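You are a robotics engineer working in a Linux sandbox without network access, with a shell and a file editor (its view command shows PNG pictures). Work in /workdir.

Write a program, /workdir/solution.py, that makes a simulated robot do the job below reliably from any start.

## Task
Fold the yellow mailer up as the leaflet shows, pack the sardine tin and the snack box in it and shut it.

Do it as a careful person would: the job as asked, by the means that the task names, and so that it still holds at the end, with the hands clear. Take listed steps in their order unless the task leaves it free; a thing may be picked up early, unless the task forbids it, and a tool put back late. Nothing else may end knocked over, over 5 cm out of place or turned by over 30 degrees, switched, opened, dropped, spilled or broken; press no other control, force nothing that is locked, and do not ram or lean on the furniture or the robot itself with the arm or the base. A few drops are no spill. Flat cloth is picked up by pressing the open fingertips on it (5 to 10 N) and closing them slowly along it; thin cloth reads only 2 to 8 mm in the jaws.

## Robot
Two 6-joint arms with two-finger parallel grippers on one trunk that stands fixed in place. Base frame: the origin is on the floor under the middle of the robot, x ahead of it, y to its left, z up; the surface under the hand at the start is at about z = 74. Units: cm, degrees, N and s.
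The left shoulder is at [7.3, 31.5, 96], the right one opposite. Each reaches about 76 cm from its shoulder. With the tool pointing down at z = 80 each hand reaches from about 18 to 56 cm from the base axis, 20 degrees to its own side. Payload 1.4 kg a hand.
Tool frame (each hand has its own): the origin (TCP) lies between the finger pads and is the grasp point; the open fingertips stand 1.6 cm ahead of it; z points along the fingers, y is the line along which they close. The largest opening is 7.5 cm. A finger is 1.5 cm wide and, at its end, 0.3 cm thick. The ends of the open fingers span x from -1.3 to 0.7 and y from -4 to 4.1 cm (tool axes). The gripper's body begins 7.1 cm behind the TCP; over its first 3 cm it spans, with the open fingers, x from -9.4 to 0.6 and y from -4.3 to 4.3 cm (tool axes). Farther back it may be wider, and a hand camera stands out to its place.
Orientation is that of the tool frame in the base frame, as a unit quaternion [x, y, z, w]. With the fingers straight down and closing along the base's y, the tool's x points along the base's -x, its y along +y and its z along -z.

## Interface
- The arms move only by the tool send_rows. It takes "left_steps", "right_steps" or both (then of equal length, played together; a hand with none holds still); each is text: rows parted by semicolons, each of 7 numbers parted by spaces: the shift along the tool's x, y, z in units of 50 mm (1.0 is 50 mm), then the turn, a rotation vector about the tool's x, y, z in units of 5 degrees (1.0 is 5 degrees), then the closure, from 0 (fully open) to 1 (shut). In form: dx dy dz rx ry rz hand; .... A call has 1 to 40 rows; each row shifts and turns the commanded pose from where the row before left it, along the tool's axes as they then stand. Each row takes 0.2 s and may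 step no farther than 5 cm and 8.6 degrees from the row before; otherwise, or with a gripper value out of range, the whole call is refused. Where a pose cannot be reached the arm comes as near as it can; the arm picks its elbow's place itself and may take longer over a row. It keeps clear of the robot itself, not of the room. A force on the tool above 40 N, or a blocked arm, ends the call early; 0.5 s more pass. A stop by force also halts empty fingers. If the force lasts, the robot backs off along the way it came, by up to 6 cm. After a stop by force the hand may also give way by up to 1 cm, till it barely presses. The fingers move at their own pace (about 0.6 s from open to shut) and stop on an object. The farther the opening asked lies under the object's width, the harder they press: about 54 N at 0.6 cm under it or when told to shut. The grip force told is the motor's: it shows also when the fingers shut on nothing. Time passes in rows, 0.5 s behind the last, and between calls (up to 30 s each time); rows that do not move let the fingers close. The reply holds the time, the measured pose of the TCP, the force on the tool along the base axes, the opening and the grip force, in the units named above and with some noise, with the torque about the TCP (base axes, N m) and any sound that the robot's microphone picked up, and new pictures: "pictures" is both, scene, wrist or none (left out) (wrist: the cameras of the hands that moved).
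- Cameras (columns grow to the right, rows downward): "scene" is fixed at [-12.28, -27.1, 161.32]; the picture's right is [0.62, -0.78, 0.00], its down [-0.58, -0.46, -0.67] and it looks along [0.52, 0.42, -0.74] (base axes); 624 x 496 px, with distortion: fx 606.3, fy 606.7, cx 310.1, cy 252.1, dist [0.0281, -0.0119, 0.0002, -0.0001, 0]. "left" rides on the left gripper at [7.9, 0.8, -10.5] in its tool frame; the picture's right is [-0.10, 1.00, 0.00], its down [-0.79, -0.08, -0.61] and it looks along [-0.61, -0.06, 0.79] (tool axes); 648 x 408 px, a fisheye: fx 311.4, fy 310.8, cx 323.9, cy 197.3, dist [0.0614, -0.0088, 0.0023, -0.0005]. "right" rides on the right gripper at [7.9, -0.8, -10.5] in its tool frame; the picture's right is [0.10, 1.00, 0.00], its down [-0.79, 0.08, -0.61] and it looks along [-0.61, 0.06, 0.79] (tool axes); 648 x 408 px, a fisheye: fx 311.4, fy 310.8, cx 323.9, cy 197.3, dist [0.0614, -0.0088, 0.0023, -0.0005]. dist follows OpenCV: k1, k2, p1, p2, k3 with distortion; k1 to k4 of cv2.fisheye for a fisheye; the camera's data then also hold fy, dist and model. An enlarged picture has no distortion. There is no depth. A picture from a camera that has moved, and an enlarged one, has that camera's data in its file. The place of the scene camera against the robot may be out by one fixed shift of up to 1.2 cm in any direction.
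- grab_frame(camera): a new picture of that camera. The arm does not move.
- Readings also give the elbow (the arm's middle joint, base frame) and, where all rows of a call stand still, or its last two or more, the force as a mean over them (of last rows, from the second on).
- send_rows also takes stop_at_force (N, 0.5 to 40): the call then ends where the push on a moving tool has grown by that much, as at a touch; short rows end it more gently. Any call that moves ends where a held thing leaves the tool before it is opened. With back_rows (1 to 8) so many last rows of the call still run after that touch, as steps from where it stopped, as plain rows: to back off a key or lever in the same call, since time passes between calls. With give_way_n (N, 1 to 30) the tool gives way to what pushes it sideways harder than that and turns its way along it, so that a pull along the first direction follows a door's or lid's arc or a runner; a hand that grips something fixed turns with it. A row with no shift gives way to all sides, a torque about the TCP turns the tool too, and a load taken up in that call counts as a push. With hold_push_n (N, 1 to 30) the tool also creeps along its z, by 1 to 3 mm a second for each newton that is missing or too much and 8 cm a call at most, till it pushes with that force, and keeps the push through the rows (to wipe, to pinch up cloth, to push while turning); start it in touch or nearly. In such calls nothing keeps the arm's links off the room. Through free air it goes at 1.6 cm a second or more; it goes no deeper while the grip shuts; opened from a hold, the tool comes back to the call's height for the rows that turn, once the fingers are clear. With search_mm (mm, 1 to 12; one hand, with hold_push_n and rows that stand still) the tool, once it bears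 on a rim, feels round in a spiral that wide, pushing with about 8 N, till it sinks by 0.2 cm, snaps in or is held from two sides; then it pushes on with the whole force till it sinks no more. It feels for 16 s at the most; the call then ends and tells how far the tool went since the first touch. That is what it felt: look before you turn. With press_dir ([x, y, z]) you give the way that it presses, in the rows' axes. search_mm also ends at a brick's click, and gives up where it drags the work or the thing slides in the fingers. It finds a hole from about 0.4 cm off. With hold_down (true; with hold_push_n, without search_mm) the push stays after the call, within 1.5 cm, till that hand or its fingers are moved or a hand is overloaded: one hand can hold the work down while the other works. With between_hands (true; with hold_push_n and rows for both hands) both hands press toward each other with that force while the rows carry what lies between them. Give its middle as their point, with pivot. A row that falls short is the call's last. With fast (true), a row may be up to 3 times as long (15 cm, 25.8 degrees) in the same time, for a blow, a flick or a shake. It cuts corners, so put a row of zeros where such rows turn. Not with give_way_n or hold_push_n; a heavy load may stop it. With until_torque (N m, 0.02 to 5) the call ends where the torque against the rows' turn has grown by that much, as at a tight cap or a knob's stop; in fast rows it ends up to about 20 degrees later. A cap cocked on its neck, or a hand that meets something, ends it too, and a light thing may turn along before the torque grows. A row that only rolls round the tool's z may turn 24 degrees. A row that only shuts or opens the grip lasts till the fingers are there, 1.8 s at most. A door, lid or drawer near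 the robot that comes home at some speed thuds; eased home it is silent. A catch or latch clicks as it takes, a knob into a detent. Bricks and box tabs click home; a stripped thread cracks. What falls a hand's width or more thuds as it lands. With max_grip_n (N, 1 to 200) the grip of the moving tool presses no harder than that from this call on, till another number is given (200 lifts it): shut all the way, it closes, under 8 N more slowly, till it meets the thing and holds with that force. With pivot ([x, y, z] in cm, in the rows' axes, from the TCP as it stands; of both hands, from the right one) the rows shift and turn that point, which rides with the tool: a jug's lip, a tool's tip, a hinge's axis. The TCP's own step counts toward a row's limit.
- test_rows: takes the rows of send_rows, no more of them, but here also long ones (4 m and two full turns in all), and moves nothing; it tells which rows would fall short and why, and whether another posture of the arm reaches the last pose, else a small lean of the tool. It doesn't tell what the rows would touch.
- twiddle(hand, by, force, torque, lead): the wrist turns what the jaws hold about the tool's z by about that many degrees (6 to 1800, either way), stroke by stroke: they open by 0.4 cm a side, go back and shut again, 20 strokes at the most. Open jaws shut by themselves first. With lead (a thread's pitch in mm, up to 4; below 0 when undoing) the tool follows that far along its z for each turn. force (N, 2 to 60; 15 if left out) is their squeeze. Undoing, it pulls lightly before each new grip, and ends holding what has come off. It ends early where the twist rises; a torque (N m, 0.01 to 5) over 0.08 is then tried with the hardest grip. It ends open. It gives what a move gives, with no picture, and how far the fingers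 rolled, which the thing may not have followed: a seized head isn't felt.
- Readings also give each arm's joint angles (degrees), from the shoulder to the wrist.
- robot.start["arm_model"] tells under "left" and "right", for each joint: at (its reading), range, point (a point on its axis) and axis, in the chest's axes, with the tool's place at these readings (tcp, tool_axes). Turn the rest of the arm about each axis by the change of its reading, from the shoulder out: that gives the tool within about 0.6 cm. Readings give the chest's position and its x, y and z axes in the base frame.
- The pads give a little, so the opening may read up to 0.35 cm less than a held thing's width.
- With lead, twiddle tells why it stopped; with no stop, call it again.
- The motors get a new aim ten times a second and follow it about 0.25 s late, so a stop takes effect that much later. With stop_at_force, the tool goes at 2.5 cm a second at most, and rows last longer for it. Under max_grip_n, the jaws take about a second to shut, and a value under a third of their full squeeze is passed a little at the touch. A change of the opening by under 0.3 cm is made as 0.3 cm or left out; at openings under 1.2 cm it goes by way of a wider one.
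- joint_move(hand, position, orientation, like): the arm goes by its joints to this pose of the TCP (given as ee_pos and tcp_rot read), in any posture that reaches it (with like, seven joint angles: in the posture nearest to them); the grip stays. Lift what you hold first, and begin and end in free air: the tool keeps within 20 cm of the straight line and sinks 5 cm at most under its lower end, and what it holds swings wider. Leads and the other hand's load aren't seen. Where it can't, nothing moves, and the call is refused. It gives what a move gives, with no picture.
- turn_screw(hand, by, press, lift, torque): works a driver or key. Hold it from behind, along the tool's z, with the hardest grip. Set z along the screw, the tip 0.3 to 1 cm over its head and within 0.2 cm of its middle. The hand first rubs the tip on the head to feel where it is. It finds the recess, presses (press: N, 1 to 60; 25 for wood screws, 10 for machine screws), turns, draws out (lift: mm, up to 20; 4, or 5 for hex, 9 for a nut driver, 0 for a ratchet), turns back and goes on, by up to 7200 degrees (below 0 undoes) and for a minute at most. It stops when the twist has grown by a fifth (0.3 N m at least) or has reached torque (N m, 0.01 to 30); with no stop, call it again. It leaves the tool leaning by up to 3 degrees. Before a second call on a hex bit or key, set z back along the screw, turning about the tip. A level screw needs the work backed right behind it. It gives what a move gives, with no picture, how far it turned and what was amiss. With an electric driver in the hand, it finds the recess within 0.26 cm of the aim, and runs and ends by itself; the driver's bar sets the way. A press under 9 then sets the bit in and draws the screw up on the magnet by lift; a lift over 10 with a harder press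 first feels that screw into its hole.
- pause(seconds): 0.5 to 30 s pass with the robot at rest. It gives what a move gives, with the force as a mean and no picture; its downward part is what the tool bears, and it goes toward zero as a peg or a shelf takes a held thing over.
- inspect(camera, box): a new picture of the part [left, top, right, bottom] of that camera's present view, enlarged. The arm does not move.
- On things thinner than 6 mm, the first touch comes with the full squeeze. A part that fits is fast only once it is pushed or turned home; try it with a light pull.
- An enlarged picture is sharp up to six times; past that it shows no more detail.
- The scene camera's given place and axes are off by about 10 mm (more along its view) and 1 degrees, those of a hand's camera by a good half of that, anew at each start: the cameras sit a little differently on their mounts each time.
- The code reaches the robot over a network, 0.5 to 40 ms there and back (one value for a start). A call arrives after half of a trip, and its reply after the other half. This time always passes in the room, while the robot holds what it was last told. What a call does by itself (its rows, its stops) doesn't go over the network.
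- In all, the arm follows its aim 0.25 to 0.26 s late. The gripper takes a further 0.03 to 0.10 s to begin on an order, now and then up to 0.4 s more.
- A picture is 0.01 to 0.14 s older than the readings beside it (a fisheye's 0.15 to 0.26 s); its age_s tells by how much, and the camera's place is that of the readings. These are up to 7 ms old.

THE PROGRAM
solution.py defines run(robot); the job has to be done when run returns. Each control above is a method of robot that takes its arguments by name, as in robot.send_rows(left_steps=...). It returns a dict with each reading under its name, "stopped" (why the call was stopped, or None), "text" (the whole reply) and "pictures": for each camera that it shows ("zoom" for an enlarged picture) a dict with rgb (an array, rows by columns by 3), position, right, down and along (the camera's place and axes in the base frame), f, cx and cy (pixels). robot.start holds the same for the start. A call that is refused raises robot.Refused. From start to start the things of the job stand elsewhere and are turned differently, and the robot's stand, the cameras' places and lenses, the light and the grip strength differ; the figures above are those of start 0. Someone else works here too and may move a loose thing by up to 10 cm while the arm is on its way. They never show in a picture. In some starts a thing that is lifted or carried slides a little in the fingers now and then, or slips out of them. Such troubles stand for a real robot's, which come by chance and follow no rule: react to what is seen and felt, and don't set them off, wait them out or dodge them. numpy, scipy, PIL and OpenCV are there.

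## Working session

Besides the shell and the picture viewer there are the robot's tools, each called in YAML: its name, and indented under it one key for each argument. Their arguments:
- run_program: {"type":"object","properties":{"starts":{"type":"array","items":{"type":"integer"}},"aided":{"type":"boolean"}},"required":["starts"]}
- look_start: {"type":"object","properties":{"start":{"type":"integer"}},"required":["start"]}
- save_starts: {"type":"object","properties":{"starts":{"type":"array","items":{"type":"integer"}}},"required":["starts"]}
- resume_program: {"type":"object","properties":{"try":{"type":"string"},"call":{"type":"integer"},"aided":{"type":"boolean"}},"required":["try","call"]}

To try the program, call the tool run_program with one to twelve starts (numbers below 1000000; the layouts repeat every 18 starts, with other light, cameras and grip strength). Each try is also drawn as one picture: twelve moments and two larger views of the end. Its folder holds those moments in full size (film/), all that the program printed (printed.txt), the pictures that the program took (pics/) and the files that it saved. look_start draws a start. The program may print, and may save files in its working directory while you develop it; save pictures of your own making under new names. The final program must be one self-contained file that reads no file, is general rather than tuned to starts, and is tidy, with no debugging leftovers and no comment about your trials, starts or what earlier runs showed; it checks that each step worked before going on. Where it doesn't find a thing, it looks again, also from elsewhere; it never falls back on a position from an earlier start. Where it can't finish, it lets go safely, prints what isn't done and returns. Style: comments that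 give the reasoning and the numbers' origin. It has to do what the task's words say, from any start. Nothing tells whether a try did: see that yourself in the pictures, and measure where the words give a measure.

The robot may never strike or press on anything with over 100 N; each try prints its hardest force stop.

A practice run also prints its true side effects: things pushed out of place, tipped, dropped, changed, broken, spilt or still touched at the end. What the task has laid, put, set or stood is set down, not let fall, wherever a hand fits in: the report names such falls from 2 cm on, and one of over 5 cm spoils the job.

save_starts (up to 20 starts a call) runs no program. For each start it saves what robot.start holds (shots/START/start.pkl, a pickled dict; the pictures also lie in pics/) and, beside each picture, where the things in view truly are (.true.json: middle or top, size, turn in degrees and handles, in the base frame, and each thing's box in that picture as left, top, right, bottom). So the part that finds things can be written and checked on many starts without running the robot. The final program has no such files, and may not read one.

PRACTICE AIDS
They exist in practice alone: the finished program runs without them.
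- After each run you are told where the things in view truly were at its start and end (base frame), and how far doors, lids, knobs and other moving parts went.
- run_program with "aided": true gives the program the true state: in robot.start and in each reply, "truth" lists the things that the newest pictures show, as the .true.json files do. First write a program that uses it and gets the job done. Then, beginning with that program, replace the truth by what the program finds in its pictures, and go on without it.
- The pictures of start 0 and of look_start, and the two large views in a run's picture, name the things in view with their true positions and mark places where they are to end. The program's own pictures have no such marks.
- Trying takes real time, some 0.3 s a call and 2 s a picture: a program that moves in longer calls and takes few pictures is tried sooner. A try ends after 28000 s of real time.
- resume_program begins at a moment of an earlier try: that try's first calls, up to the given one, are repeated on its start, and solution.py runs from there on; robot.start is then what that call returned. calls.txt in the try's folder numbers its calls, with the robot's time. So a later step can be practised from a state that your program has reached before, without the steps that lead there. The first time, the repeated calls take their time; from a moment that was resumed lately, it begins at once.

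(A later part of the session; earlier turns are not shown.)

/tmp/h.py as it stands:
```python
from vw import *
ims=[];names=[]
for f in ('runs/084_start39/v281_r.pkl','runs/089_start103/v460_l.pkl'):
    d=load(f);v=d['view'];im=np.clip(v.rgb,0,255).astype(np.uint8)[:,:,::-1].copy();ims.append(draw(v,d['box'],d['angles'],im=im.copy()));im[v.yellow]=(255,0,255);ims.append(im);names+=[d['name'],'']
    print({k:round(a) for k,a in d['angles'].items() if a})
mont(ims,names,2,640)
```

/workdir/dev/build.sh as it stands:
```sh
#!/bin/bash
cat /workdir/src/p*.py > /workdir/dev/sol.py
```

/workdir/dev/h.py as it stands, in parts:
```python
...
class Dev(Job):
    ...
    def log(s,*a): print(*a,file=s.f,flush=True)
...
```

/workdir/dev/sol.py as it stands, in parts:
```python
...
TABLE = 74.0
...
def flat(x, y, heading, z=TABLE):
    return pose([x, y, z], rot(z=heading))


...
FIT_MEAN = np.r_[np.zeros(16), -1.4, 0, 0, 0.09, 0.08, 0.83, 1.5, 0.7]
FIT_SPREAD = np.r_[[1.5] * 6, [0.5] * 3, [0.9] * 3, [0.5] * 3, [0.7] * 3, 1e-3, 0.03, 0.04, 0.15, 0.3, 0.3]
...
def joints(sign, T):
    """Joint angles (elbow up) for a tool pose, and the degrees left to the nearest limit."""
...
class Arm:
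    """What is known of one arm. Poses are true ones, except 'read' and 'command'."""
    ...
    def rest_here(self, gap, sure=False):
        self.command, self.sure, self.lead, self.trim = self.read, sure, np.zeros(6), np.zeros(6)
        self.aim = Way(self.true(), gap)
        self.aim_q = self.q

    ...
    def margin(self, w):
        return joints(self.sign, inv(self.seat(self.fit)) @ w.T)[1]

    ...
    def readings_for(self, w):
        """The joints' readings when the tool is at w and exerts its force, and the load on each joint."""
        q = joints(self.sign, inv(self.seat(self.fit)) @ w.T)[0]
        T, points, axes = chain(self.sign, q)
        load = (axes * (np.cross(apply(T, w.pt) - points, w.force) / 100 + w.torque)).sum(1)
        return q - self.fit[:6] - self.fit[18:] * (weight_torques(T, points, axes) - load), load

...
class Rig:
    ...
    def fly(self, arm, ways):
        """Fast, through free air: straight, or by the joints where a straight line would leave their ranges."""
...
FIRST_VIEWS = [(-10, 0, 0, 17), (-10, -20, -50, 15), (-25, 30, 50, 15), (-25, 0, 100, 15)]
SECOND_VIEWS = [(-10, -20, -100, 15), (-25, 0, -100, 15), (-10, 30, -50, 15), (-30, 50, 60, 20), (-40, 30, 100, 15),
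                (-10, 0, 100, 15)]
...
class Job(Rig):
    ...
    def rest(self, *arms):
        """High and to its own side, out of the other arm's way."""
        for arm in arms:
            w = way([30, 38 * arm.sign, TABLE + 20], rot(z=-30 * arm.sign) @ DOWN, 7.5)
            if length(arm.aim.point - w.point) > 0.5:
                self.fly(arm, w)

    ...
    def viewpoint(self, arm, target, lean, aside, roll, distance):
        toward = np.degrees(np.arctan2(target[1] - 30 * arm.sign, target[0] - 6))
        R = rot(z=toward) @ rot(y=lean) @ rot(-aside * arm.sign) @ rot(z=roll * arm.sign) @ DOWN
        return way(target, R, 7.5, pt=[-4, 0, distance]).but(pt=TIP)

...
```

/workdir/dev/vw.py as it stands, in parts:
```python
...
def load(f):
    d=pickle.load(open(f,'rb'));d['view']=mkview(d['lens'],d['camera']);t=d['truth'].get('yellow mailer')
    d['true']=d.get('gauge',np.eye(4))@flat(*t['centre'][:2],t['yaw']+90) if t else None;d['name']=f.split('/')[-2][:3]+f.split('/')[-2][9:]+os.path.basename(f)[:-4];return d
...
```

```bash
cd /workdir && cat src/p3_vision.py && cat dev/h.py dev/exp.py dev/release.sh dev/lg dev/sm
```

```text
# ---------------------------------------------------------------- seeing

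def camera_pose(picture):
    axes = np.array([picture["right"], picture["down"], picture["along"]]).T
    return pose(picture["position"], Rotation.from_matrix(axes).as_matrix())


# The bench as a map: x and y of its cells, 1 cm each.
MAP_X, MAP_Y = np.arange(-10.0, 96), np.arange(-75.0, 76)


MAT = np.float32([0.82, 1, 0.84])           # the bench mat's red, green and blue, as shares of its green


def balanced(rgb):
    """The picture smoothed, rid of its camera's colour cast, and brightened if it is dim."""
    rgb = cv2.GaussianBlur(rgb.astype(np.float32), (0, 0), 0.7)
    tint = rgb / (rgb[..., 1:2] + 1e-6)
    mat = (np.abs(tint - MAT).max(2) < 0.11) & (rgb[..., 1] > 45)
    if mat.mean() > 0.05:
        rgb *= MAT / np.median(tint[mat], 0)
    return rgb * np.float32(max(1, 200 / np.percentile(rgb.max(2), 95)))


class View:
    """A picture, the pose of its camera, and which of its pixels have which thing's colour."""

    def __init__(self, picture, arm=None):
        self.lens, self.arm = picture, arm
        self.camera, self.q = (arm.camera(), arm.q) if arm else (camera_pose(picture), None)
        self.blank = None       # the flat blank's frame as this camera saw it, and at which of its places
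        self.rgb = balanced(picture["rgb"])
        hue, saturation, value = np.moveaxis(cv2.cvtColor(self.rgb, cv2.COLOR_RGB2HSV), -1, 0)
        # Card in the shade of card is orange; wood has that hue too, but is paler.
        self.yellow = (hue > np.where(saturation > 0.75, 24, 33)) & (hue < 68) & (saturation > 0.55) & (value > 40)
        self.green = (hue > 80) & (hue < 175) & (saturation > 0.1) & (saturation < 0.6) & (value > 45)
        self.blue = ((hue > 200) & (hue < 240) & (value > 70)) * saturation
        self.red = (((hue < 13) | (hue > 340)) & (value > 30)) * saturation
        self.dark = (value < 85) & ~(self.yellow | self.green)          # a hand, mostly

    def project(self, points, camera=None):
        x, y, z = np.moveaxis(apply(inv(self.camera if camera is None else camera), points), -1, 0)
        k, r = self.lens.get("dist", np.zeros(5)), np.hypot(x, y) + 1e-9
        if self.lens.get("model") == "fisheye":
            t = np.arctan2(r, z)
            scale = t * np.polyval([k[3], k[2], k[1], k[0], 1], t * t) / r
        else:
            z = np.maximum(z, 0.7 * r)          # what lies far outside stays outside
            scale = np.polyval([k[1], k[0], 1], (r / z) ** 2) / z
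        f = self.lens["f"]
        return np.stack([f * x * scale + self.lens["cx"], self.lens.get("fy", f) * y * scale + self.lens["cy"]], -1)

    def at(self, layer, points):
        """The layer's values where the points show; 0 outside the picture."""
        return self.at_pixels(layer, self.project(points))

    @staticmethod
    def at_pixels(layer, u):
        return map_coordinates(layer.astype(np.float32), [u[..., 1], u[..., 0]], order=1)

    def from_above(self, layer, z=TABLE, xs=MAP_X, ys=MAP_Y):
        return self.at(layer, np.stack([*np.meshgrid(xs, ys, indexing="ij"), np.full((len(xs), len(ys)), z)], -1))


def footprint(frame, xs=MAP_X, ys=MAP_Y):
    """The cells that the flat blank covers."""
    return panel_at(apply(inv(frame), np.stack([*np.meshgrid(xs, ys, indexing="ij"), np.zeros((len(xs), len(ys)))], -1))) >= 0


def draw_panels():
    """The flat blank at 20 pixels a cm, each panel drawn with its number."""
    image = np.full((1400, 1400), -1, np.int16)
    for number, (*_, outline) in enumerate(PANELS.values()):
        cv2.fillPoly(image, [np.round(np.array(outline)[:, ::-1] * 20 + 700).astype(np.int32)], number)
    return image


def panel_at(points):
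    i = np.clip(np.round(points[..., :2] * 20 + 700), 0, 1399).astype(int)
    return PANEL_IMAGE[i[..., 0], i[..., 1]]


def edge_samples():
    """Points every 0.6 cm along all panels' edges: panel's number, point, direction, outward direction."""
    found = []
    for number, (*_, outline) in enumerate(PANELS.values()):
        corners = np.c_[outline, np.zeros(len(outline))]
        sense = np.sign(np.cross(corners, np.roll(corners, -1, 0))[:, 2].sum())
        for a, b in zip(corners, np.roll(corners, -1, 0)):
            along = (b - a) / length(b - a)
            for t in np.linspace(0, 1, int(length(b - a) / 0.6) + 2)[1:-1]:
                found.append((number, a + t * (b - a), along, sense * np.cross(along, [0, 0, 1])))
    return [np.array(column) for column in zip(*found)]


PANEL_IMAGE = draw_panels()
EDGE_PANEL, EDGE_POINT, EDGE_ALONG, EDGE_OUT = edge_samples()


def find_blank(views, near=None):
    """The flat blank's frame to 1 cm and 2 degrees: its shape is to be yellow, a band round it not."""
    seen = np.clip(sum(v.from_above(1.0 * v.yellow - v.green, TABLE + CARD) for v in views), -1, 1).astype(np.float32)
    cells, best = np.arange(-34.0, 35), (-np.inf,)
    for angle in np.arange(-180, 180, 4) if near is None else heading(near) + np.arange(-30, 31, 3):
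        inside = footprint(flat(0, 0, angle), cells, cells).astype(np.float32)
        score = cv2.filter2D(seen, -1, 2 * inside - cv2.dilate(inside, np.ones((7, 7))), borderType=cv2.BORDER_CONSTANT)
        i, j = np.unravel_index(score.argmax(), score.shape)
        best = max(best, (score[i, j] / inside.sum(), MAP_X[i], MAP_Y[j], angle))
    return flat(*best[1:]) if best[0] > 0.4 else None


class Item:
    """One of the goods. Both are 2 cm high; patch is the size of what has its colour, seen from above."""

    def __init__(self, name, colour, patch, width, grip, coloured_sides):
        self.name, self.colour, self.patch, self.width, self.grip = name, colour, patch, width, grip
        self.coloured_sides, self.frame = coloured_sides, None


def colour_patches(view, colour, z):
    """Outlines, seen from above at the height z, of what has the colour fully or, as under glare, faintly."""
    xs, ys = np.arange(12, 85, 0.15), np.arange(-65, 75, 0.15)
    strength = view.from_above(getattr(view, colour), z, xs, ys)
    for least in (0.33, 0.14):
        mask = cv2.morphologyEx((strength > least).astype(np.uint8), cv2.MORPH_OPEN, np.ones((3, 3)))
        for contour in cv2.findContours(cv2.morphologyEx(mask, cv2.MORPH_CLOSE, np.ones((9, 9))), cv2.RETR_EXTERNAL,
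                                        cv2.CHAIN_APPROX_SIMPLE)[0]:
            j, i, columns, rows = cv2.boundingRect(contour)
            if 25 < cv2.contourArea(contour) * 0.15 ** 2 < 200 and (strength[i:i + rows, j:j + columns] > 0.33).mean() > 0.08:
                yield (cv2.convexHull(contour)[:, 0, ::-1] * 0.15 + [xs[0], ys[0]]).astype(np.float32)


def find_item(view, item, level=0.0, expected=False):
    """The item's frame, with X along it, and how doubtful that is, by its size and distance; None if it doesn't show whole."""
    eye, z, found = view.camera[:3, 3], TABLE + level + 2, []
    for shape in colour_patches(view, item.colour, z):
        if item.coloured_sides:         # the top is where the outline, laid on the top's and on the foot's level, overlaps
            foot = (eye[:2] + (shape - eye[:2]) * (eye[2] - z + 2) / (eye[2] - z)).astype(np.float32)
            area, shape = cv2.intersectConvexConvex(shape, foot)
            if area < 20:
                continue
        (x, y), (a, b), angle = cv2.minAreaRect(shape)
        frame = flat(x, y, angle if a > b else angle + 90, TABLE + level)
        off = max(abs(max(a, b) - item.patch[0]), abs(min(a, b) - item.patch[1]))
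        if expected and length(item.frame[:2, 3] - [x, y]) < 7:
            off /= 2
        else:
            # A can's side may have the same size and colour, but its lid, not the bench, shows behind it.
            around = [[7.2 * np.clip(1.5 * cosd(t), -1, 1), 4 * np.clip(1.5 * sind(t), -1, 1), 2] for t in range(0, 360, 9)]
            usual = view.green | view.yellow | view.dark | (getattr(view, item.colour) > 0.33)
            off += 5 * (1 - view.at(usual, apply(frame, around)).mean()) + 9 * (length(eye[:2] - [x, y]) > 1.7 * (eye[2] - z))
        if off < 0.8 + 0.012 * length(eye - frame[:3, 3]):
            found.append((off + length(eye - frame[:3, 3]) / 30, frame))
    return min(found, key=lambda f: f[0])[::-1] if found else None


def panel_frames(angles):
    placed = fold(angles)
    return np.array([placed[name] for name in PANELS])


def outline(frames, eye):
    """The edge samples that stand against the background as seen from the eye (mailer's frame)."""
    F = frames[EDGE_PANEL]
    along, out = (np.einsum("nij,nj->ni", F[:, :3, :3], v) for v in (EDGE_ALONG, EDGE_OUT))
    ray = np.einsum("nij,nj->ni", F[:, :3, :3], EDGE_POINT) + F[:, :3, 3] - eye
    facing = (ray * F[:, :3, 2]).sum(1) / length(ray)
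    flat_points = EDGE_POINT + np.outer(facing < 0, [0, 0, CARD])        # on the face that is seen
    ray += F[:, :3, 2] * flat_points[:, 2:]
    side = np.cross(ray, along)
    side *= (np.sign((side * out).sum(1)) / length(side))[:, None]
    free = np.abs(facing) > 0.2
    for number, frame in enumerate(frames):
        start = apply(inv(frame), eye)
        for offset in (0.35, 0.8):
            d = (ray + offset * side) @ frame[:3, :3]
            t = (CARD / 2 - start[2]) / (d[:, 2] + 1e-9)
            free &= (t < 0) | (panel_at(start + t[:, None] * d) != number)
    return EDGE_PANEL[free], flat_points[free], side[free]


def mismatches(view, frames, angles):
    """For each frame, the number of pixels that are yellow outside the mailer's model, or neither yellow nor a hand inside it."""
    F = panel_frames(angles)[EDGE_PANEL]
    points = np.einsum("nij,nj->ni", F[:, :3, :3], EDGE_POINT + [0, 0, CARD / 2]) + F[:, :3, 3]
    gain, counts = (~(view.yellow | view.dark)).astype(np.int8) - view.yellow, []
    for frame in frames:
        inside, pixels = np.zeros(gain.shape, np.uint8), np.round(view.project(apply(frame, points))).astype(np.int32)
        for number in range(len(PANELS)):
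            cv2.fillPoly(inside, [pixels[EDGE_PANEL == number]], 1)
        counts.append(gain[inside.view(bool)].sum(dtype=int))
    return np.array(counts) + view.yellow.sum()


def scan_angles(view, frame, angles, creases):
    """Tries each crease at every 8 degrees. Where the picture doesn't tell, it keeps its expected angle."""
    for name in creases:
        best = min((angles[name], *range(0, 105, 8)),
                   key=lambda a: mismatches(view, [frame], {**angles, name: a})[0] + 150 * (a != angles[name]))
        angles = {**angles, name: best}
    return angles


def find_edges(view, pixels, normals, reach):
    """Where, within reach along each normal, the card's yellow ends against something that is no hand."""
    s = np.arange(-reach - 4, reach + 4.01, 0.5)
    line = pixels[:, None] + s[None, :, None] * normals[:, None]
    R, G, B = (map_coordinates(view.rgb[..., c], [line[..., 1], line[..., 0]], order=1, cval=np.nan) for c in range(3))
    yellow = np.minimum(R, G) - B
    inner, outer = np.s_[:, :-16], np.s_[:, 16:]
    drop = np.nan_to_num(yellow[:, 6:-10] - yellow[:, 10:-6]) * (yellow[inner] > 35) * (yellow[outer] < 0.35 * yellow[inner])
    drop *= (G[outer] > 0.45 * G[inner]) | (G[outer] > 1.15 * R[outer])
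    k, i = np.clip(drop.argmax(1), 1, drop.shape[1] - 2), np.arange(len(pixels))
    a, b, c = drop[i, k - 1], drop[i, k], drop[i, k + 1]
    found = (b > 14) & (a > 0) & (c > 0) & (b >= a) & (b >= c)
    return pixels + (s[8:-8][k] + 0.25 * (a - c) / np.where(found, a - 2 * b + c - 1e-6, 1))[:, None] * normals, found


# count: how many of the outline's points lie on an edge in the picture; share: of all that are in sight.
Fit = namedtuple("Fit", "frame angles count share")


def fit_outline(view, frame, angles, spread, loose, reaches):
    """Moves the mailer's frame and its loose creases till its outline lies on the picture's edges.

    spread (x, y, z, three turns) and loose {crease: degrees} tell how far off these may be."""
    x, spread = np.zeros(6 + len(loose)), np.r_[spread, list(loose.values())]

    def model(x):
        return frame @ twist(x[:6]), {**angles, **{name: angles[name] + d for name, d in zip(loose, x[6:])}}

    def show(x, panels, points, shift=0):
        moved, turned = model(x)
        F = panel_frames(turned)[panels]
        return view.project(apply(moved, np.einsum("nij,nj->ni", F[:, :3, :3], points) + F[:, :3, 3] + shift))

    for reach in reaches:
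        moved, turned = model(x)
        panels, points, sides = outline(panel_frames(turned), apply(inv(moved), view.camera[:3, 3]))
        pixels = show(x, panels, points)
        normals = show(x, panels, points, 0.05 * sides) - pixels
        normals /= length(normals)[:, None]
        edges, found = find_edges(view, pixels, normals, reach)
        in_sight = np.minimum(*(view.at_pixels(~view.dark, pixels + k * normals) for k in (-4, 5))) > 0.5
        panels, points, edges, normals = panels[found], points[found], edges[found], normals[found]
        soft = max(0.5, reach / 6)
        for _ in range(4):          # Gauss-Newton; points far off count less
            pixels = show(x, panels, points)
            miss = ((edges - pixels) * normals).sum(1)
            J = np.array([((show(x + 0.01 * e, panels, points) - pixels) * normals).sum(1) / 0.01 for e in np.eye(len(x))]).T
            weight = 1 / (1 + (miss / soft) ** 2) / (3 * soft) ** 2         # neighbouring points err together
            H = J.T @ (J * weight[:, None]) + np.diag(spread ** -2.0)
            x = x + np.linalg.solve(H, J.T @ (weight * miss) - x / spread ** 2)
    count = int((np.abs(miss) < 1.5).sum())
    return Fit(*model(x), count, count / max(1, (in_sight | found).sum()))


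def find_fingertips(views, mount, opening):
    """Each open finger's end in the tool frame and in the picture. Of all the pictures only the fingers stay dark."""
    bright, tips = np.percentile([v.rgb[..., 1] for v in views], 75, axis=0).astype(np.float32), []
    for sign in (1, -1):
        point = np.array([0.65, sign * (opening / 2 + 0.1), 1.55])
        u, v = np.round(views[0].project(point, mount)).astype(int)
        patch = cv2.resize(bright[v - 32:v + 40, u - 34:u + 34], None, fx=6, fy=6)
        blobs = cv2.connectedComponents((patch < (np.percentile(patch[-40:], 15) + np.median(patch[:60])) / 2).astype(np.uint8))[1]
        if blobs[-1].any():
            finger = blobs == np.bincount(blobs[-1][blobs[-1] > 0]).argmax()
            row = np.flatnonzero(finger.any(1))[0]
            column = np.nonzero(finger[row:row + 12])[1].mean()
            tips.append((point, np.array([u - 34 + (column + 0.5) / 6 - 0.5, v - 32 + row / 6 - 0.5])))
    return tips


def calibrate(arms, views, places):
    """Fits both arms to what their cameras saw of the blank, and gives the blank's places more exactly."""
    views = {arm: [view for view in views if view.arm is arm] for arm in arms}
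    tips = {arm: find_fingertips(views[arm], arm.mount, 7.5) for arm in arms}
    weights = {view: weight_torques(*chain(arm.sign, view.q)) for arm in arms for view in views[arm]}

    def blanks(x):
        return [frame @ flat(*d, 0) for frame, d in zip(places, x[48:].reshape(-1, 3))]

    def misses(x):
        out, where = [0.1 * x[48:]], blanks(x)
        for arm, fit in zip(arms, x[:48].reshape(2, 24)):
            mount = arm.mount @ twist(fit[6:12])
            for view in views[arm]:
                if view.blank:
                    D = inv(arm.model(view.q, weights[view], fit)) @ where[view.blank[1]] @ inv(mount @ view.blank[0])
                    out += [D[:3, 3] / 0.06, np.degrees(cv2.Rodrigues(D[:3, :3])[0].ravel()) / 0.15]
            out += [(fit - FIT_MEAN) / FIT_SPREAD] + [(views[arm][0].project(p, mount) - pixel) / 0.5 for p, pixel in tips[arm]]
        return np.concatenate(out)

    best = least_squares(misses, np.concatenate([arm.fit for arm in arms] + [np.zeros(3 * len(places))]),
                         loss="soft_l1", f_scale=3, max_nfev=15)
    calibrate.rms = np.sqrt(np.mean(best.fun ** 2))  # DEV
    if np.mean(best.fun ** 2) > 4:
        raise Trouble("the views of the blank don't agree")
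    for arm, fit in zip(arms, best.x[:48].reshape(2, 24)):
        arm.refit(fit)
        for view in views[arm]:
            view.camera = arm.model(view.q, weights[view], fit) @ arm.mount @ twist(fit[6:12])
    return blanks(best.x)
"""harness: logging, truth, save/resume"""
import sol,pickle,sys,time,os
from sol import *
np.set_printoptions(suppress=True,precision=2,linewidth=220)
AB={'front wall':'FW','back wall':'BW','lid':'L','tuck flap':'T'}
for s_ in('left','right'):
    for n_,k_ in(('front ear','FE'),('back ear','BE'),('outer wall','O'),('wall top','P'),('inner wall','I'),('lid wing','W')): AB[f'{s_} {n_}']=s_[0]+k_
class Dev(Job):
    quiet=False
    def __init__(s,robot,load=None):
        s.f=open('log.txt','w');s.n=0;s.truth={};s.now={};s.note(robot.start);s.start=int(os.getcwd().split('start')[-1])
        if load:
            s.robot,s.reply,s.clicks=robot,robot.start,0
            vars(s).update(pickle.load(open(f'/workdir/runs/{load[0]:03d}_start{s.start}/{load[1]}.state','rb')));s.note(robot.start)
            if isinstance(s.locked,bool): s.locked=[s.right]*s.locked+[s.left]*(load[1]>10)
            for a in s.arms: a.update(robot.start);a.sure=getattr(a,'sure',True)
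        else: super().__init__(robot)
    def save(s,name):
        pickle.dump({k:v for k,v in {**vars(s),'views':[]}.items() if k not in('robot','reply','f','start')},open(f'{name}.state','wb'));s.log('SAVED',name,s.n)
    def run(s,first=0,last=99):
        for i,(name,f,*a) in enumerate(s.steps()):
            if first<=i<=last:
                s.save(i)
                if not s.attempt(name,f,*a): s.log('GAVE UP',name);break
                if 'pack' in name: s.log('SHOWN',round(s.shown))
        else: s.save(min(last,i)+1);s.log('DONE')
        if last==99:
            for a in s.arms: s.withdraw(a)
            s.look_from_scene();s.log('END',' '.join(f"{AB.get(n,n)}{t['now']:.0f}" for n,t in sorted(s.truth.items()) if 'now' in t and abs(t['now']-90)>2.5),'t',round(s.reply['time']))
    def attempt(s,name,f,*a):
        def g(*a):
            try: f(*a)
            except Trouble as e:
                import traceback;s.log('TROUBLE',name,'|',str(e)[:110],[f'{t.name}:{t.lineno}' for t in traceback.extract_tb(e.__traceback__)[1:3]]);raise
        return super().attempt(name,g,*a)
    def log(s,*a): print(*a,file=s.f,flush=True)
    def note(s,r):
        if 'truth' in r: s.now={t['name'].replace('yellow mailer ',''):t for t in r['truth']};s.truth.update(s.now)
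    def call(s,control,**k):
        r=super().call(control,**k);s.n+=1;s.note(r)
        if control=='joint_move': s.log('  JOINT',s.n,k['hand'],r['time'],(np.array(k['position'])-r[k['hand']+'_ee_pos']).round(2))
        x=[l for l in r['text'].split('\n') if l and not l.startswith(('time','left_','right_','chest','left joints','right joints','stops so far','stopped in','picture','taken','left:','right:','scene:','zoom:'))]
        s.extra=getattr(s,'extra',[])+([r['stopped']] if r.get('stopped') else [])+[l[:150] for l in x];return r
    def truebox(s):
        t=s.truth['yellow mailer'];return s.gauge@flat(*t['centre'][:2],t['yaw']+90)
    def state(s):
        o=' '.join(f"{AB.get(n,n)}{t['now']:.0f}" for n,t in sorted(s.now.items()) if 'now' in t and abs(t['now'])>1.5 and not(n[0] in'lr' and n!='lid' and abs(t['now']-90)<2.6))
        t=s.now.get('yellow mailer')
        if t and s.box is not None:
            D=inv(s.box)@s.truebox();o+=f" dM({D[0,3]:.1f},{D[1,3]:.1f},{heading(D):.0f})"+(f"t{t['tilt']}" if t['tilt'] else '')
        for n in('sardine tin','snack box'):
            if n in s.now:
                c=np.array(s.now[n]['centre']);k='_'+n
                if length(c-getattr(s,k,c*0))>1: o+=f" {n[:3]}{c.round(1).tolist()},{s.now[n]['yaw']:.0f}";setattr(s,k,c)
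        return o
    def move(s,plan,*a,**k):
        try: return super().move(plan,*a,**k)
        finally:
            f=sys._getframe(1)
            while f.f_code.co_name in('go','fly','travel','move','settle','jaws','reach'): f=f.f_back
            if f.f_code.co_name!='look': s.show(f'{f.f_code.co_name}:{f.f_lineno}',plan)
    def jaws(s,arm,*a):
        super().jaws(arm,*a);s.show('jaws',[arm])
    def show(s,tag,arms=()):
        o='';B=s.box if s.box is not None else np.eye(4)
        for a in arms:
            p=apply(inv(B)@a.true(),a.aim.pt);e=p-apply(inv(B),a.aim.point);F=B[:3,:3].T@s.reply[a.name+'_force']
            o+=f" {a.name[0].upper()}({p[0]:.1f},{p[1]:.1f},{p[2]:.1f})"+(f"e({e[0]:.1f},{e[1]:.1f},{e[2]:.1f})" if length(e)>.35 else '')+(f"F({F[0]:.0f},{F[1]:.0f},{F[2]:.0f})" if length(F)>5 else '')+f" o{a.opening}"
        s.log(f"#{s.n} {tag} t{s.reply['time']:.0f}{o} | {s.state()}",*s.extra);s.extra=[]
    def look(s,arm):
        v=super().look(arm);pickle.dump(dict(lens=v.lens,camera=v.camera,box=s.box,truth=s.truth,q=arm.q,angles=s.angles,gauge=s.gauge,tag=sys._getframe(1).f_code.co_name),open(f'v{s.n:03d}_{arm.name[0]}.pkl','wb'));return v
    def snap(s,name,c=(0,0,3),half=25):
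        v=s.look_from_scene();p=apply(s.box,c);u=v.project(p);k=half*v.lens['f']/length(p-v.camera[:3,3])
        r=s.call('inspect',camera='scene',box=[int(b) for b in(max(0,u[0]-k),max(0,u[1]-k*.8),min(624,u[0]+k),min(496,u[1]+k*.8))]);cv2.imwrite(f's{s.n:03d}_{name}.png',r['pictures']['zoom']['rgb'][:,:,::-1])
    def cam(s,arm,name):
        v=s.look(arm);cv2.imwrite(f's{s.n:03d}_{name}.png',v.lens['rgb'][:,:,::-1]);return v
    def trueangles(s):
        M={'front wall':'front','back wall':'back','lid':'lid','tuck flap':'tuck'}
        for a in('left','right'):
            for n,k in(('front ear',)*2,('back ear',)*2,('outer wall','outer'),('wall top','top'),('inner wall','inner'),('lid wing','wing')): M[f'{a} {n}']=f'{a} {k}'
        return {M[n]:t['now'] for n,t in s.truth.items() if n in M}
    cheat=False;gauge=np.eye(4)
    def measure(s,view,loose):
        b0=s.box;A0=dict(s.angles);r=super().measure(view,loose)
        if 'yellow mailer' not in s.truth: return r
        T=s.trueangles();D=inv(s.truebox())@s.box;D0=inv(s.truebox())@b0
        s.log(f"  MEASURE err({D[0,3]:.2f},{D[1,3]:.2f},{heading(D):.1f}) prior({D0[0,3]:.1f},{D0[1,3]:.1f},{heading(D0):.0f})",*[f"{n} {A0[n]:.0f}>{s.angles[n]:.1f}/{T.get(n,-99):.1f}" for n in loose],s.fit.count,round(s.fit.share,2),'' if r else 'REJECTED')
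        if s.cheat:
            if length(D[:2,3])>.8 or abs(heading(D))>3: s.box=s.truebox();s.log('  CHEAT box')
            for n in loose:
                if n in T and abs(T[n]-s.angles[n])>4: s.angles[n]=T[n];s.log('  CHEAT',n)
        return r
    def survey(s,v):
        t=time.process_time();super().survey(v);s.gauge=np.eye(4);D=inv(s.truebox())@s.box if s.truth else np.eye(4)
        s.log('SURVEY',[sum(v.arm is a and bool(v.blank) for v in s.views) for a in s.arms],'rms',calibrate.rms.round(2),'err',D[:2,3],round(heading(D),1),'cpu',round(time.process_time()-t))
        if s.truth: s.gauge=s.box@inv(s.truebox())@s.gauge
    def measure_room(s):
        super().measure_room();s.log('ROOM',{k:int(v) for k,v in s.room.items()});pickle.dump(([(v.lens,v.camera) for v in s.views],s.box,s.items,s.truth,s.free),open('room.pkl','wb'))
from h import *
def run(robot):
    Dev(robot).run()
#!/bin/sh
# real program -> solution.py ; "dev/release.sh stub" puts the stub back
cd /workdir
if [ "$1" = stub ]; then cp dev/stub.py solution.py; else dev/build.sh; grep -v '# DEV' dev/sol.py > solution.py; python3 -m pyflakes solution.py 2>/dev/null; wc -l solution.py; fi
#!/bin/bash
# lg try start [from-call [to-call]]
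f=$(ls -d /workdir/runs/$(printf %03d $((10#$1)))_start$2)/log.txt
awk -v a=${3:-0} -v b=${4:-99999} '/^#/{n=substr($1,2)+0} n>=a&&n<=b' $f | grep -vE '^#[0-9]+ (survey|rest):' | grep -vE '^\s+(~|\^|File "solution|try:)' | cut -c1-${W:-190}
#!/bin/bash
# summary: only notable lines.  sm try start...
t=$1;shift
for s in "$@"; do echo "== $s"; /workdir/dev/lg $t $s | grep -v '^#\|^SAVED' | python3 -c "
import sys,re
for l in sys.stdin:
    m=re.match(r'  MEASURE err\((.*?),(.*?),(.*?)\)',l)
    if m and 'REJ' not in l:
        e=[abs(float(x)) for x in m.groups()];A=[(float(a),float(b)) for a,b in re.findall(r'>(-?[\d.]+)/(-?[\d.]+)',l)]
        if max(e[:2])<.6 and e[2]<2.2 and all(abs(a-b)<4 or min(a,b)>78 and abs(a-b)<9 for a,b in A): continue
    print(l.rstrip()[:150])
"; done
```

```bash
cd /workdir && cat dev/dry.py; cat dev/py; cat dev/vw.py | head -50; for f in 149 152 156 166 169 173; do python3 -c "
import json;d=json.load(open('runs/101_start118/pics/${f}_left.json'));print($f,d['position'],d['along'])"; done
```

```text
import sys;sys.path.insert(0,'/workdir/dev')
import sol,pickle,box as OB
from sol import *
np.set_printoptions(suppress=True,precision=1,linewidth=200)
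class R: start=pickle.load(open('/workdir/shots/15/start.pkl','rb'))
rec=[];ctx=['',False]
_rows=Arm.rows_to
def rows_to(a,w):
    s=_rows(a,w);rec.append((a,w,ctx[0],ctx[1],J.box,dict(J.angles),J.other(a).aim,J.other(a).aim_q,a.aim_q,a.command));return s
Arm.rows_to=rows_to
Arm.true=lambda a:a.aim.T if hasattr(a,"aim") else a.read
SPH=np.array([[np.cos(u)*np.cos(v),np.sin(u)*np.cos(v),np.sin(v)] for u in np.arange(0,6.28,.5) for v in(-1.57,-1,-.5,0,.5,1)])
def pts(a,w,q,d=.9):
    H=apply(w.T,OB.handpts(w.gap,d)[:,:3]);_,P,_=chain(a.sign,q)
    C=[P[4],P[3],(P[3]+P[4])/2]+[P[3]+(P[2]-P[3])*t for t in(.2,.4,.6,.8,1)]
    return H,np.concatenate([c+SPH*(4 if i<3 else 3.3) for i,c in enumerate(C)])
def pandist(n,Q):
    OB.PAN['_']=(0,0,0,PANELS[n][3]);return OB.pandist('_',Q)
class Dry(Job):
    def call(s,c,**k):
        for a in s.arms: a.opening=max(.22,a.aim.gap) if a.aim.gap!=2 else (6.5 if s.angles["front"]<25 else 4.3)
        s.clicks+=1
        for a in s.arms:
            if ctx[0].startswith('lock_side'): a.opening=.85
        return dict(text='',stopped=None)
    def move(s,plan,**k):
        f=sys._getframe(1);tr=False
        while f.f_code.co_name in('go','move','settle','jaws','reach','travel','rest','fly'): tr|=f.f_code.co_name=='fly';f=f.f_back
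        ctx[:]=f'{f.f_code.co_name}:{f.f_lineno}',tr
        try: return super().move(plan,**k)
        except Trouble as e:
            print('TROUBLE',ctx[0],e,[[(joints(a.sign,w.T)[0].round().tolist()) for w in(ws if isinstance(ws,list) else [ws])] for a,ws in plan.items()])
            for a,ws in plan.items(): a.aim=(ws[-1] if isinstance(ws,list) else ws);a.aim=a.aim.but(gap=a.aim.gap if a.aim.gap is not None else 3)
            return ''
    def look(s,a): pass
    def where(s,a,p=TIP): return apply(inv(s.box)@a.aim.T,p)
    def measure(s,*a): return True
def report(lim=1.5):
    from scipy.spatial import cKDTree
    out={}
    for a,w,tag,tr,B,A,ow,oq,q,C in rec:
        H,W=pts(a,w,q);o=out.setdefault((tag,a.name[0],round(B[1,3])),{});P=np.r_[H,W]
        def note(k,v,l):
            if v<l: o[k]=round(float(min(o.get(k,99),v)),1)
        note('ik',joints(a.sign,C)[1],5)
        Q=np.r_[apply(C,OB.handpts(w.gap,.9)[:,:3]),W];Q=Q[(Q[:,2]<88)&(np.abs(Q[:,1])<36)]
        if len(Q): note('body',Q[:,0].min(),18)
        note('other',cKDTree(np.concatenate(pts(J.other(a),ow,oq))).query(P)[0].min(),3)
        F=fold(A)
        for n in PANELS:
            if tr: note(n,pandist(n,apply(inv(B@F[n]),H)).min(),lim)
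            note('W '+n,pandist(n,apply(inv(B@F[n]),W)).min(),1)
    for k,o in out.items():
        if o: print(k,o)
def sweep(sel=lambda t:True):
    Z=np.full((len(MAP_X),len(MAP_Y)),99.)
    for a,w,tag,tr,B,A,ow,oq,q,C in rec:
        if not sel(tag): continue
        P=np.concatenate(pts(a,w,q,.6));i=np.round(P[:,0]-MAP_X[0]).astype(int);j=np.clip(np.round(P[:,1]-MAP_Y[0]).astype(int),0,150);np.minimum.at(Z,(i,j),P[:,2]-TABLE)
    return Z
def setup(far=76,left=45,right=-40):
    global J
    rec.clear();J=Dry(R);J.room=dict(left=left,right=right,far=far);J.box=flat(min(40,J.farthest(50)),-2,50);J.rest(*J.arms);rec.clear();return J
if __name__=='__main__':
    J=setup(*map(float,sys.argv[1:]));[f(*a) for _,f,*a in J.steps()[4:11]];J.carry(40,-3,0);J.let_go();J.rest(*J.arms);n=len(rec);[f(*a) for _,f,*a in J.steps()[13:]];report();print(len(rec)*.2,'s')
if __name__=='__main__' and 0:
    del rec[n:];Z=sweep()
    for x in range(72,18,-2): print(x,''.join((f'{int(max(0,z)):x}' if z<12 else '.') for z in Z[int(x-MAP_X[0]):int(x-MAP_X[0])+2,125:25:-1].min(0)))
    print('   '+''.join(f'{y:<10}' for y in range(50,-50,-10)))
#!/bin/bash
/workdir/dev/build.sh; PYTHONPATH=$PYTHONPATH:/workdir/dev exec python3 "$@"
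import sys,glob,pickle,os;sys.path.insert(0,'/workdir/dev')
from sol import *
np.set_printoptions(suppress=True,precision=2,linewidth=220)
def mkview(l,c):
    v=View(l);v.camera=c;return v
def load(f):
    d=pickle.load(open(f,'rb'));d['view']=mkview(d['lens'],d['camera']);t=d['truth'].get('yellow mailer')
    d['true']=d.get('gauge',np.eye(4))@flat(*t['centre'][:2],t['yaw']+90) if t else None;d['name']=f.split('/')[-2][:3]+f.split('/')[-2][9:]+os.path.basename(f)[:-4];return d
def draw(v,frame=None,angles={},col=(255,0,255),im=None):
    if im is None: im=np.ascontiguousarray(v.lens['rgb'][:,:,::-1]).copy()
    if frame is not None:
        F=panel_frames(angles);p,q,_=outline(F,apply(inv(frame),v.camera[:3,3]))
        for u in v.project(apply(frame,np.einsum('nij,nj->ni',F[p,:3,:3],q)+F[p,:3,3])): cv2.circle(im,tuple(np.round(u*8).astype(int)),8,col,-1,cv2.LINE_AA,3)
    return im
def mont(ims,names,cols=3,w=500,out='/tmp/v.png'):
    o=[]
    for im,n in zip(ims,names):
        im=cv2.resize(im,(w,int(w*ims[0].shape[0]/ims[0].shape[1])),interpolation=cv2.INTER_AREA);cv2.putText(im,n,(4,14),0,.45,(255,255,255),2);cv2.putText(im,n,(4,14),0,.45,(200,0,0),1);o.append(im)
    while len(o)%cols: o.append(o[0]*0)
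    cv2.imwrite(out,np.vstack([np.hstack(o[i:i+cols]) for i in range(0,len(o),cols)]))
149 [40.81, 4.24, 102.26] [-0.2054, -0.1841, -0.9612]
152 [42.09, 15.41, 97.69] [-0.2688, -0.55, -0.7908]
156 [45.89, 23.85, 90.03] [-0.2283, -0.8996, -0.3725]
166 [40.73, 4.3, 102.22] [-0.2065, -0.1843, -0.961]
169 [41.94, 15.59, 97.72] [-0.2672, -0.5516, -0.7902]
173 [45.85, 23.96, 89.99] [-0.228, -0.9001, -0.3712]
```

View /workdir/runs/101_start118/film/10_234s.png

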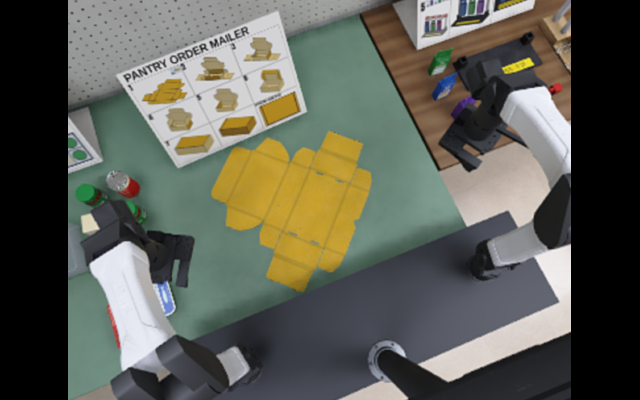

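```bash
cd /workdir && cat > dev/mc_survey.py <<'EOF'
import sys;sys.path.insert(0,'/workdir/dev')
import sol,pickle
from sol import *
np.set_printoptions(suppress=True,precision=1,linewidth=200)
class R: start=pickle.load(open('/workdir/shots/15/start.pkl','rb'))
Arm.true=lambda a:a.aim.T if hasattr(a,"aim") else a.read
class Dry(Job):
    def call(s,c,**k):
        for a in s.arms: a.read=a.command
        return dict(text='',stopped=None)
rng=np.random.default_rng(int(sys.argv[1]))
bad=0;N=int(sys.argv[2])
for n in range(N):
    J=Dry(R)
    second=n%2==0
    for a in J.arms:
        if second: a.fit=FIT_MEAN+FIT_SPREAD*rng.normal(size=24);a.rest_here(7.5,True)
    J.box=flat(rng.uniform(33,42),rng.uniform(-3,1.5),48) if second else flat(rng.uniform(27,47),rng.uniform(-26,17),0)
    J.rest(*J.arms)
    for arm in J.arms:
        for k,vp in enumerate(SECOND_VIEWS if second else FIRST_VIEWS):
            targets = [J.box[:3, 3] * (1 - t) + t * np.array([38, 5 * arm.sign, TABLE]) for t in (0, 0.4, 0.8)]
            ways = [w for w in (J.viewpoint(arm, p + [2, 0, 0], *vp) for p in targets) if arm.margin(w) > 6]
            if not ways: continue
            try: J.fly(arm,ways[0])
            except Trouble as e:
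                bad+=1;print(n,second,arm.name,k,J.box[:2,3],round(arm.margin(ways[0]),1),joints(arm.sign,ways[0].T)[0],arm.readings_for(ways[0])[0],arm.fit[:6])
        try: J.rest(arm)
        except Trouble: print('rest',n);bad+=1
print(bad,N)
EOF
dev/py dev/mc_survey.py 0 300
```

```text
0 300
```

```bash
cd /workdir && cat > dev/exp.py <<'EOF'
from h import *
def run(robot):
    D=Dev(robot)
    _r=Arm.rows_to
    def rows_to(a,w):
        try: return _r(a,w)
        except Trouble:
            D.log('REACH',a.name,joints(a.sign,w.T),a.readings_for(w)[0],a.fit,a.trim,joints(a.sign,a.command));raise
    Arm.rows_to=rows_to
    D.attempt=lambda name,f,*a:(f(*a),True)[1]
    D.run(0,3)
EOF
dev/build.sh; dev/release.sh stub; cat solution.py
```

```text
import sys,importlib,traceback
sys.path.insert(0,'/workdir/dev')
def run(robot):
    for m in('sol','h','exp'): sys.modules.pop(m,None)
    import exp
    try: exp.run(robot)
    except Exception: open('log.txt','a').write(traceback.format_exc()[-900:])
```

run_program:
  starts: [118]
  aided: true

```text
start 118: the program ran to its end; ended at 0 s after 0 calls; force stops 0; side effects: none; picture: runs/102_start118/film.png
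truly, at the start (base frame, cm): yellow mailer middle [29.8, 2.0, 74.2], turned -60.0 degrees; sardine tin middle [46.8, 24.6, 75.2], turned 48.0 degrees; yellow mailer inside top [30.2, 2.2, 74.3], turned -60.0 degrees; snack box middle [55.6, -14.2, 75.0], turned -112.0 degrees; saltine stack middle [45.2, 48.2, 78.3], turned -83.0 degrees; tomato paste can middle [45.2, 57.0, 78.3], turned -83.0 degrees; drying sachet pack middle [49.2, -51.0, 79.2], turned -83.0 degrees; salsa jar middle [54.0, 48.2, 78.0], turned -97.0 degrees; saltine stack middle [54.0, 57.0, 78.3], turned -97.0 degrees; bag clip pack middle [57.2, -48.5, 79.2], turned -86.0 degrees; yellow mailer left inner wall middle [19.7, 19.7, 74.2], turned to -0.0 degrees (shut 90.0, open 0.0); crossbar middle [45.2, -70.0, 75.2], turned -90.0 degrees; yellow mailer right front ear middle [28.1, -13.7, 74.2], turned to -0.0 degrees (shut 90.0, open 0.0); yellow mailer right inner wall middle [39.9, -15.8, 74.2], turned to -0.0 degrees (shut 90.0, open 0.0); yellow mailer left lid wing middle [40.2, 21.2, 74.1], turned to -0.0 degrees (shut 90.0, open 0.0); yellow mailer left back ear middle [31.5, 17.6, 74.2], turned to 0.0 degrees (shut 90.0, open 0.0)
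truly, at the end (base frame, cm): yellow mailer middle [29.8, 2.0, 74.2], turned -60.0 degrees; sardine tin middle [46.8, 24.6, 75.2], turned 48.0 degrees; yellow mailer inside top [30.2, 2.2, 74.3], turned -60.0 degrees; snack box middle [55.6, -14.2, 75.0], turned -112.0 degrees; saltine stack middle [45.2, 48.2, 78.3], turned -83.0 degrees; tomato paste can middle [45.2, 57.0, 78.3], turned -83.0 degrees; drying sachet pack middle [49.2, -51.0, 79.2], turned -83.0 degrees; salsa jar middle [54.0, 48.2, 78.0], turned -97.0 degrees; saltine stack middle [54.0, 57.0, 78.3], turned -97.0 degrees; bag clip pack middle [57.2, -48.5, 79.2], turned -86.0 degrees; yellow mailer left inner wall middle [19.7, 19.7, 74.2], turned to -0.0 degrees (shut 90.0, open 0.0); crossbar middle [45.2, -70.0, 75.2], turned -90.0 degrees; yellow mailer right front ear middle [28.1, -13.7, 74.2], turned to -0.0 degrees (shut 90.0, open 0.0); yellow mailer right inner wall middle [39.9, -15.8, 74.2], turned to -0.0 degrees (shut 90.0, open 0.0); yellow mailer left lid wing middle [40.2, 21.2, 74.1], turned to -0.0 degrees (shut 90.0, open 0.0); yellow mailer left back ear middle [31.5, 17.6, 74.2], turned to 0.0 degrees (shut 90.0, open 0.0)
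truly, parts that move: yellow mailer left inner wall turns from 90 (shut) to 0 (open) degrees: -0 at the start, -0 to -0 on the way, -0 at the end; yellow mailer right front ear turns from 90 (shut) to 0 (open) degrees: -0 at the start, -0 to -0 on the way, -0 at the end; yellow mailer right inner wall turns from 90 (shut) to 0 (open) degrees: -0 at the start, -0 to -0 on the way, -0 at the end; yellow mailer left lid wing turns from 90 (shut) to 0 (open) degrees: -0 at the start, -0 to -0 on the way, -0 at the end; yellow mailer left back ear turns from 90 (shut) to 0 (open) degrees: 0 at the start, 0 to 0 on the way, 0 at the end
```

```bash
cd /workdir && cat runs/102_start118/log.txt
```

```text
Traceback (most recent call last):
  File "solution.py", line 6, in run
    try: exp.run(robot)
         ~~~~~~~^^^^^^^
  File "/workdir/dev/exp.py", line 11, in run
    D.run(0,3)
    ~~~~~^^^^^
  File "/workdir/dev/h.py", line 23, in run
    s.save(i)
    ~~~~~~^^^
  File "/workdir/dev/h.py", line 19, in save
    pickle.dump({k:v for k,v in {**vars(s),'views':[]}.items() if k not in('robot','reply','f','start')},open(f'{name}.state','wb'));s.log('SAVED',name,s.n)
    ~~~~~~~~~~~^^^^^^^^^^^^^^^^^^^^^^^^^^^^^^^^^^^^^^^^^^^^^^^^^^^^^^^^^^^^^^^^^^^^^^^^^^^^^^^^^^^^^^^^^^^^^^^^^^^^^^^^^^^^^^^^^^^^^
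AttributeError: Can't get local object 'run.<locals>.<lambda>'
```

```bash
cd /workdir && cat > dev/exp.py <<'EOF'
from h import *
def run(robot):
    D=Dev(robot)
    _r=Arm.rows_to
    def rows_to(a,w):
        try: return _r(a,w)
        except Trouble:
            D.log('REACH',a.name,joints(a.sign,w.T),a.readings_for(w)[0],a.fit,a.trim,joints(a.sign,a.command));raise
    Arm.rows_to=rows_to
    Dev.attempt=lambda s,name,f,*a:(f(*a),True)[1]
    D.run(0,3)
EOF
```

```text
(no output)
```

run_program:
  starts: [118]
  aided: true

```text
start 118: the program ran to its end; ended at 202 s after 161 calls; force stops 0; side effects: none; picture: runs/103_start118/film.png
truly, at the start (base frame, cm): yellow mailer middle [29.8, 2.0, 74.2], turned -60.0 degrees; sardine tin middle [46.8, 24.6, 75.2], turned 48.0 degrees; yellow mailer inside top [30.2, 2.2, 74.3], turned -60.0 degrees; snack box middle [55.6, -14.2, 75.0], turned -112.0 degrees; saltine stack middle [45.2, 48.2, 78.3], turned -83.0 degrees; tomato paste can middle [45.2, 57.0, 78.3], turned -83.0 degrees; drying sachet pack middle [49.2, -51.0, 79.2], turned -83.0 degrees; salsa jar middle [54.0, 48.2, 78.0], turned -97.0 degrees; saltine stack middle [54.0, 57.0, 78.3], turned -97.0 degrees; bag clip pack middle [57.2, -48.5, 79.2], turned -86.0 degrees; yellow mailer left inner wall middle [19.7, 19.7, 74.2], turned to -0.0 degrees (shut 90.0, open 0.0); crossbar middle [45.2, -70.0, 75.2], turned -90.0 degrees; yellow mailer right front ear middle [28.1, -13.7, 74.2], turned to -0.0 degrees (shut 90.0, open 0.0); yellow mailer right inner wall middle [39.9, -15.8, 74.2], turned to -0.0 degrees (shut 90.0, open 0.0); yellow mailer left lid wing middle [40.2, 21.2, 74.1], turned to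 -0.0 degrees (shut 90.0, open 0.0); yellow mailer left back ear middle [31.5, 17.6, 74.2], turned to 0.0 degrees (shut 90.0, open 0.0)
truly, at the end (base frame, cm): yellow mailer middle [36.9, 0.7, 74.2], turned -45.0 degrees; sardine tin middle [31.4, 47.7, 75.0], turned 1.0 degrees; yellow mailer inside top [37.2, 1.0, 74.3], turned -45.0 degrees; snack box middle [27.8, 58.5, 75.0], turned -179.0 degrees; saltine stack middle [45.2, 48.2, 78.3], turned -83.0 degrees; drying sachet pack middle [49.2, -51.0, 79.2], turned -83.0 degrees; tomato paste can middle [45.2, 57.0, 78.3], turned -83.0 degrees; yellow mailer left lid wing middle [41.8, 22.0, 74.2], turned to 0.0 degrees (shut 90.0, open 0.0); yellow mailer left back ear middle [34.3, 16.2, 74.2], turned to 0.0 degrees (shut 90.0, open 0.0); salsa jar middle [54.0, 48.2, 78.0], turned -97.0 degrees; yellow mailer left inner wall middle [22.4, 15.1, 74.2], turned to -0.0 degrees (shut 90.0, open 0.0); yellow mailer right front ear middle [39.5, -14.8, 74.2], turned to 0.0 degrees (shut 90.0, open 0.0); yellow mailer left wall top middle [24.9, 12.7, 74.2], turned to 0.3 degrees (shut 90.0, open 0.0); bag clip pack middle [57.2, -48.5, 79.2], turned -86.0 degrees; yellow mailer left outer wall middle [27.3, 10.2, 74.1], turned to -0.0 degrees (shut 90.0, open 0.0); saltine stack middle [54.0, 57.0, 78.3], turned -97.0 degrees
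truly, parts that move: yellow mailer left inner wall turns from 90 (shut) to 0 (open) degrees: -0 at the start, -0 to -0 on the way, -0 at the end; yellow mailer right front ear turns from 90 (shut) to 0 (open) degrees: -0 at the start, -0 to -0 on the way, 0 at the end; yellow mailer right inner wall turns from 90 (shut) to 0 (open) degrees: -0 at the start, -0 to -0 on the way, 0 at the end; yellow mailer left lid wing turns from 90 (shut) to 0 (open) degrees: -0 at the start, -0 to -0 on the way, 0 at the end; yellow mailer left back ear turns from 90 (shut) to 0 (open) degrees: 0 at the start, 0 to 0 on the way, 0 at the end; yellow mailer right wall top turns from 90 (shut) to 0 (open) degrees: -0 at the start, -0 to 0.2 on the way, 0.2 at the end; yellow mailer right outer wall turns from 90 (shut) to 0 (open) degrees: -0 at the start, -0 to -0 on the way, -0 at the end; yellow mailer left wall top turns from 90 (shut) to 0 (open) degrees: -0 at the start, -0 to 0.3 on the way, 0.3 at the end
```

```bash
cd /workdir && tail -22 runs/103_start118/log.txt | cut -c1-400
```

```text
#149 survey:1010 t188 R(-3.3,-10.7,9.6)F(-7,3,1) o7.49 |  dM(0.1,-0.1,-1)
#152 survey:1010 t193 R(-8.1,-12.8,11.4) o7.49 |  dM(0.1,-0.1,-1)
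#155 survey:1010 t195 R(-7.0,-4.2,11.0) o7.49 |  dM(0.1,-0.1,-1)
#158 survey:1010 t198 R(-0.1,2.7,13.3) o7.49 |  dM(0.1,-0.1,-1)
#161 rest:969 t202 R(-32.0,-22.2,20.1) o7.49 |  dM(0.1,-0.1,-1)
.log('GAVE UP',name);break
           ~~~~~~~~~^^^^^^^^^^^
  File "/workdir/dev/exp.py", line 10, in <lambda>
    Dev.attempt=lambda s,name,f,*a:(f(*a),True)[1]
                                    ~^^^^
  File "/workdir/dev/sol.py", line 1673, in turn_blank
    self.survey(SECOND_VIEWS)
    ~~~~~~~~~~~^^^^^^^^^^^^^^
  File "/workdir/dev/h.py", line 94, in survey
    t=time.process_time();super().survey(v);s.gauge=np.eye(4);D=inv(s.truebox())@s.box if s.truth else np.eye(4)
                          ~~~~~~~~~~~~~~^^^
  File "/workdir/dev/sol.py", line 1019, in survey
    self.places = calibrate(self.arms, self.views + views, self.places + [self.box])
                  ~~~~~~~~~^^^^^^^^^^^^^^^^^^^^^^^^^^^^^^^^^^^^^^^^^^^^^^^^^^^^^^^^^
  File "/workdir/dev/sol.py", line 702, in calibrate
    raise Trouble("the views of the blank don't agree")
sol.Trouble: the views of the blank don't agree
```

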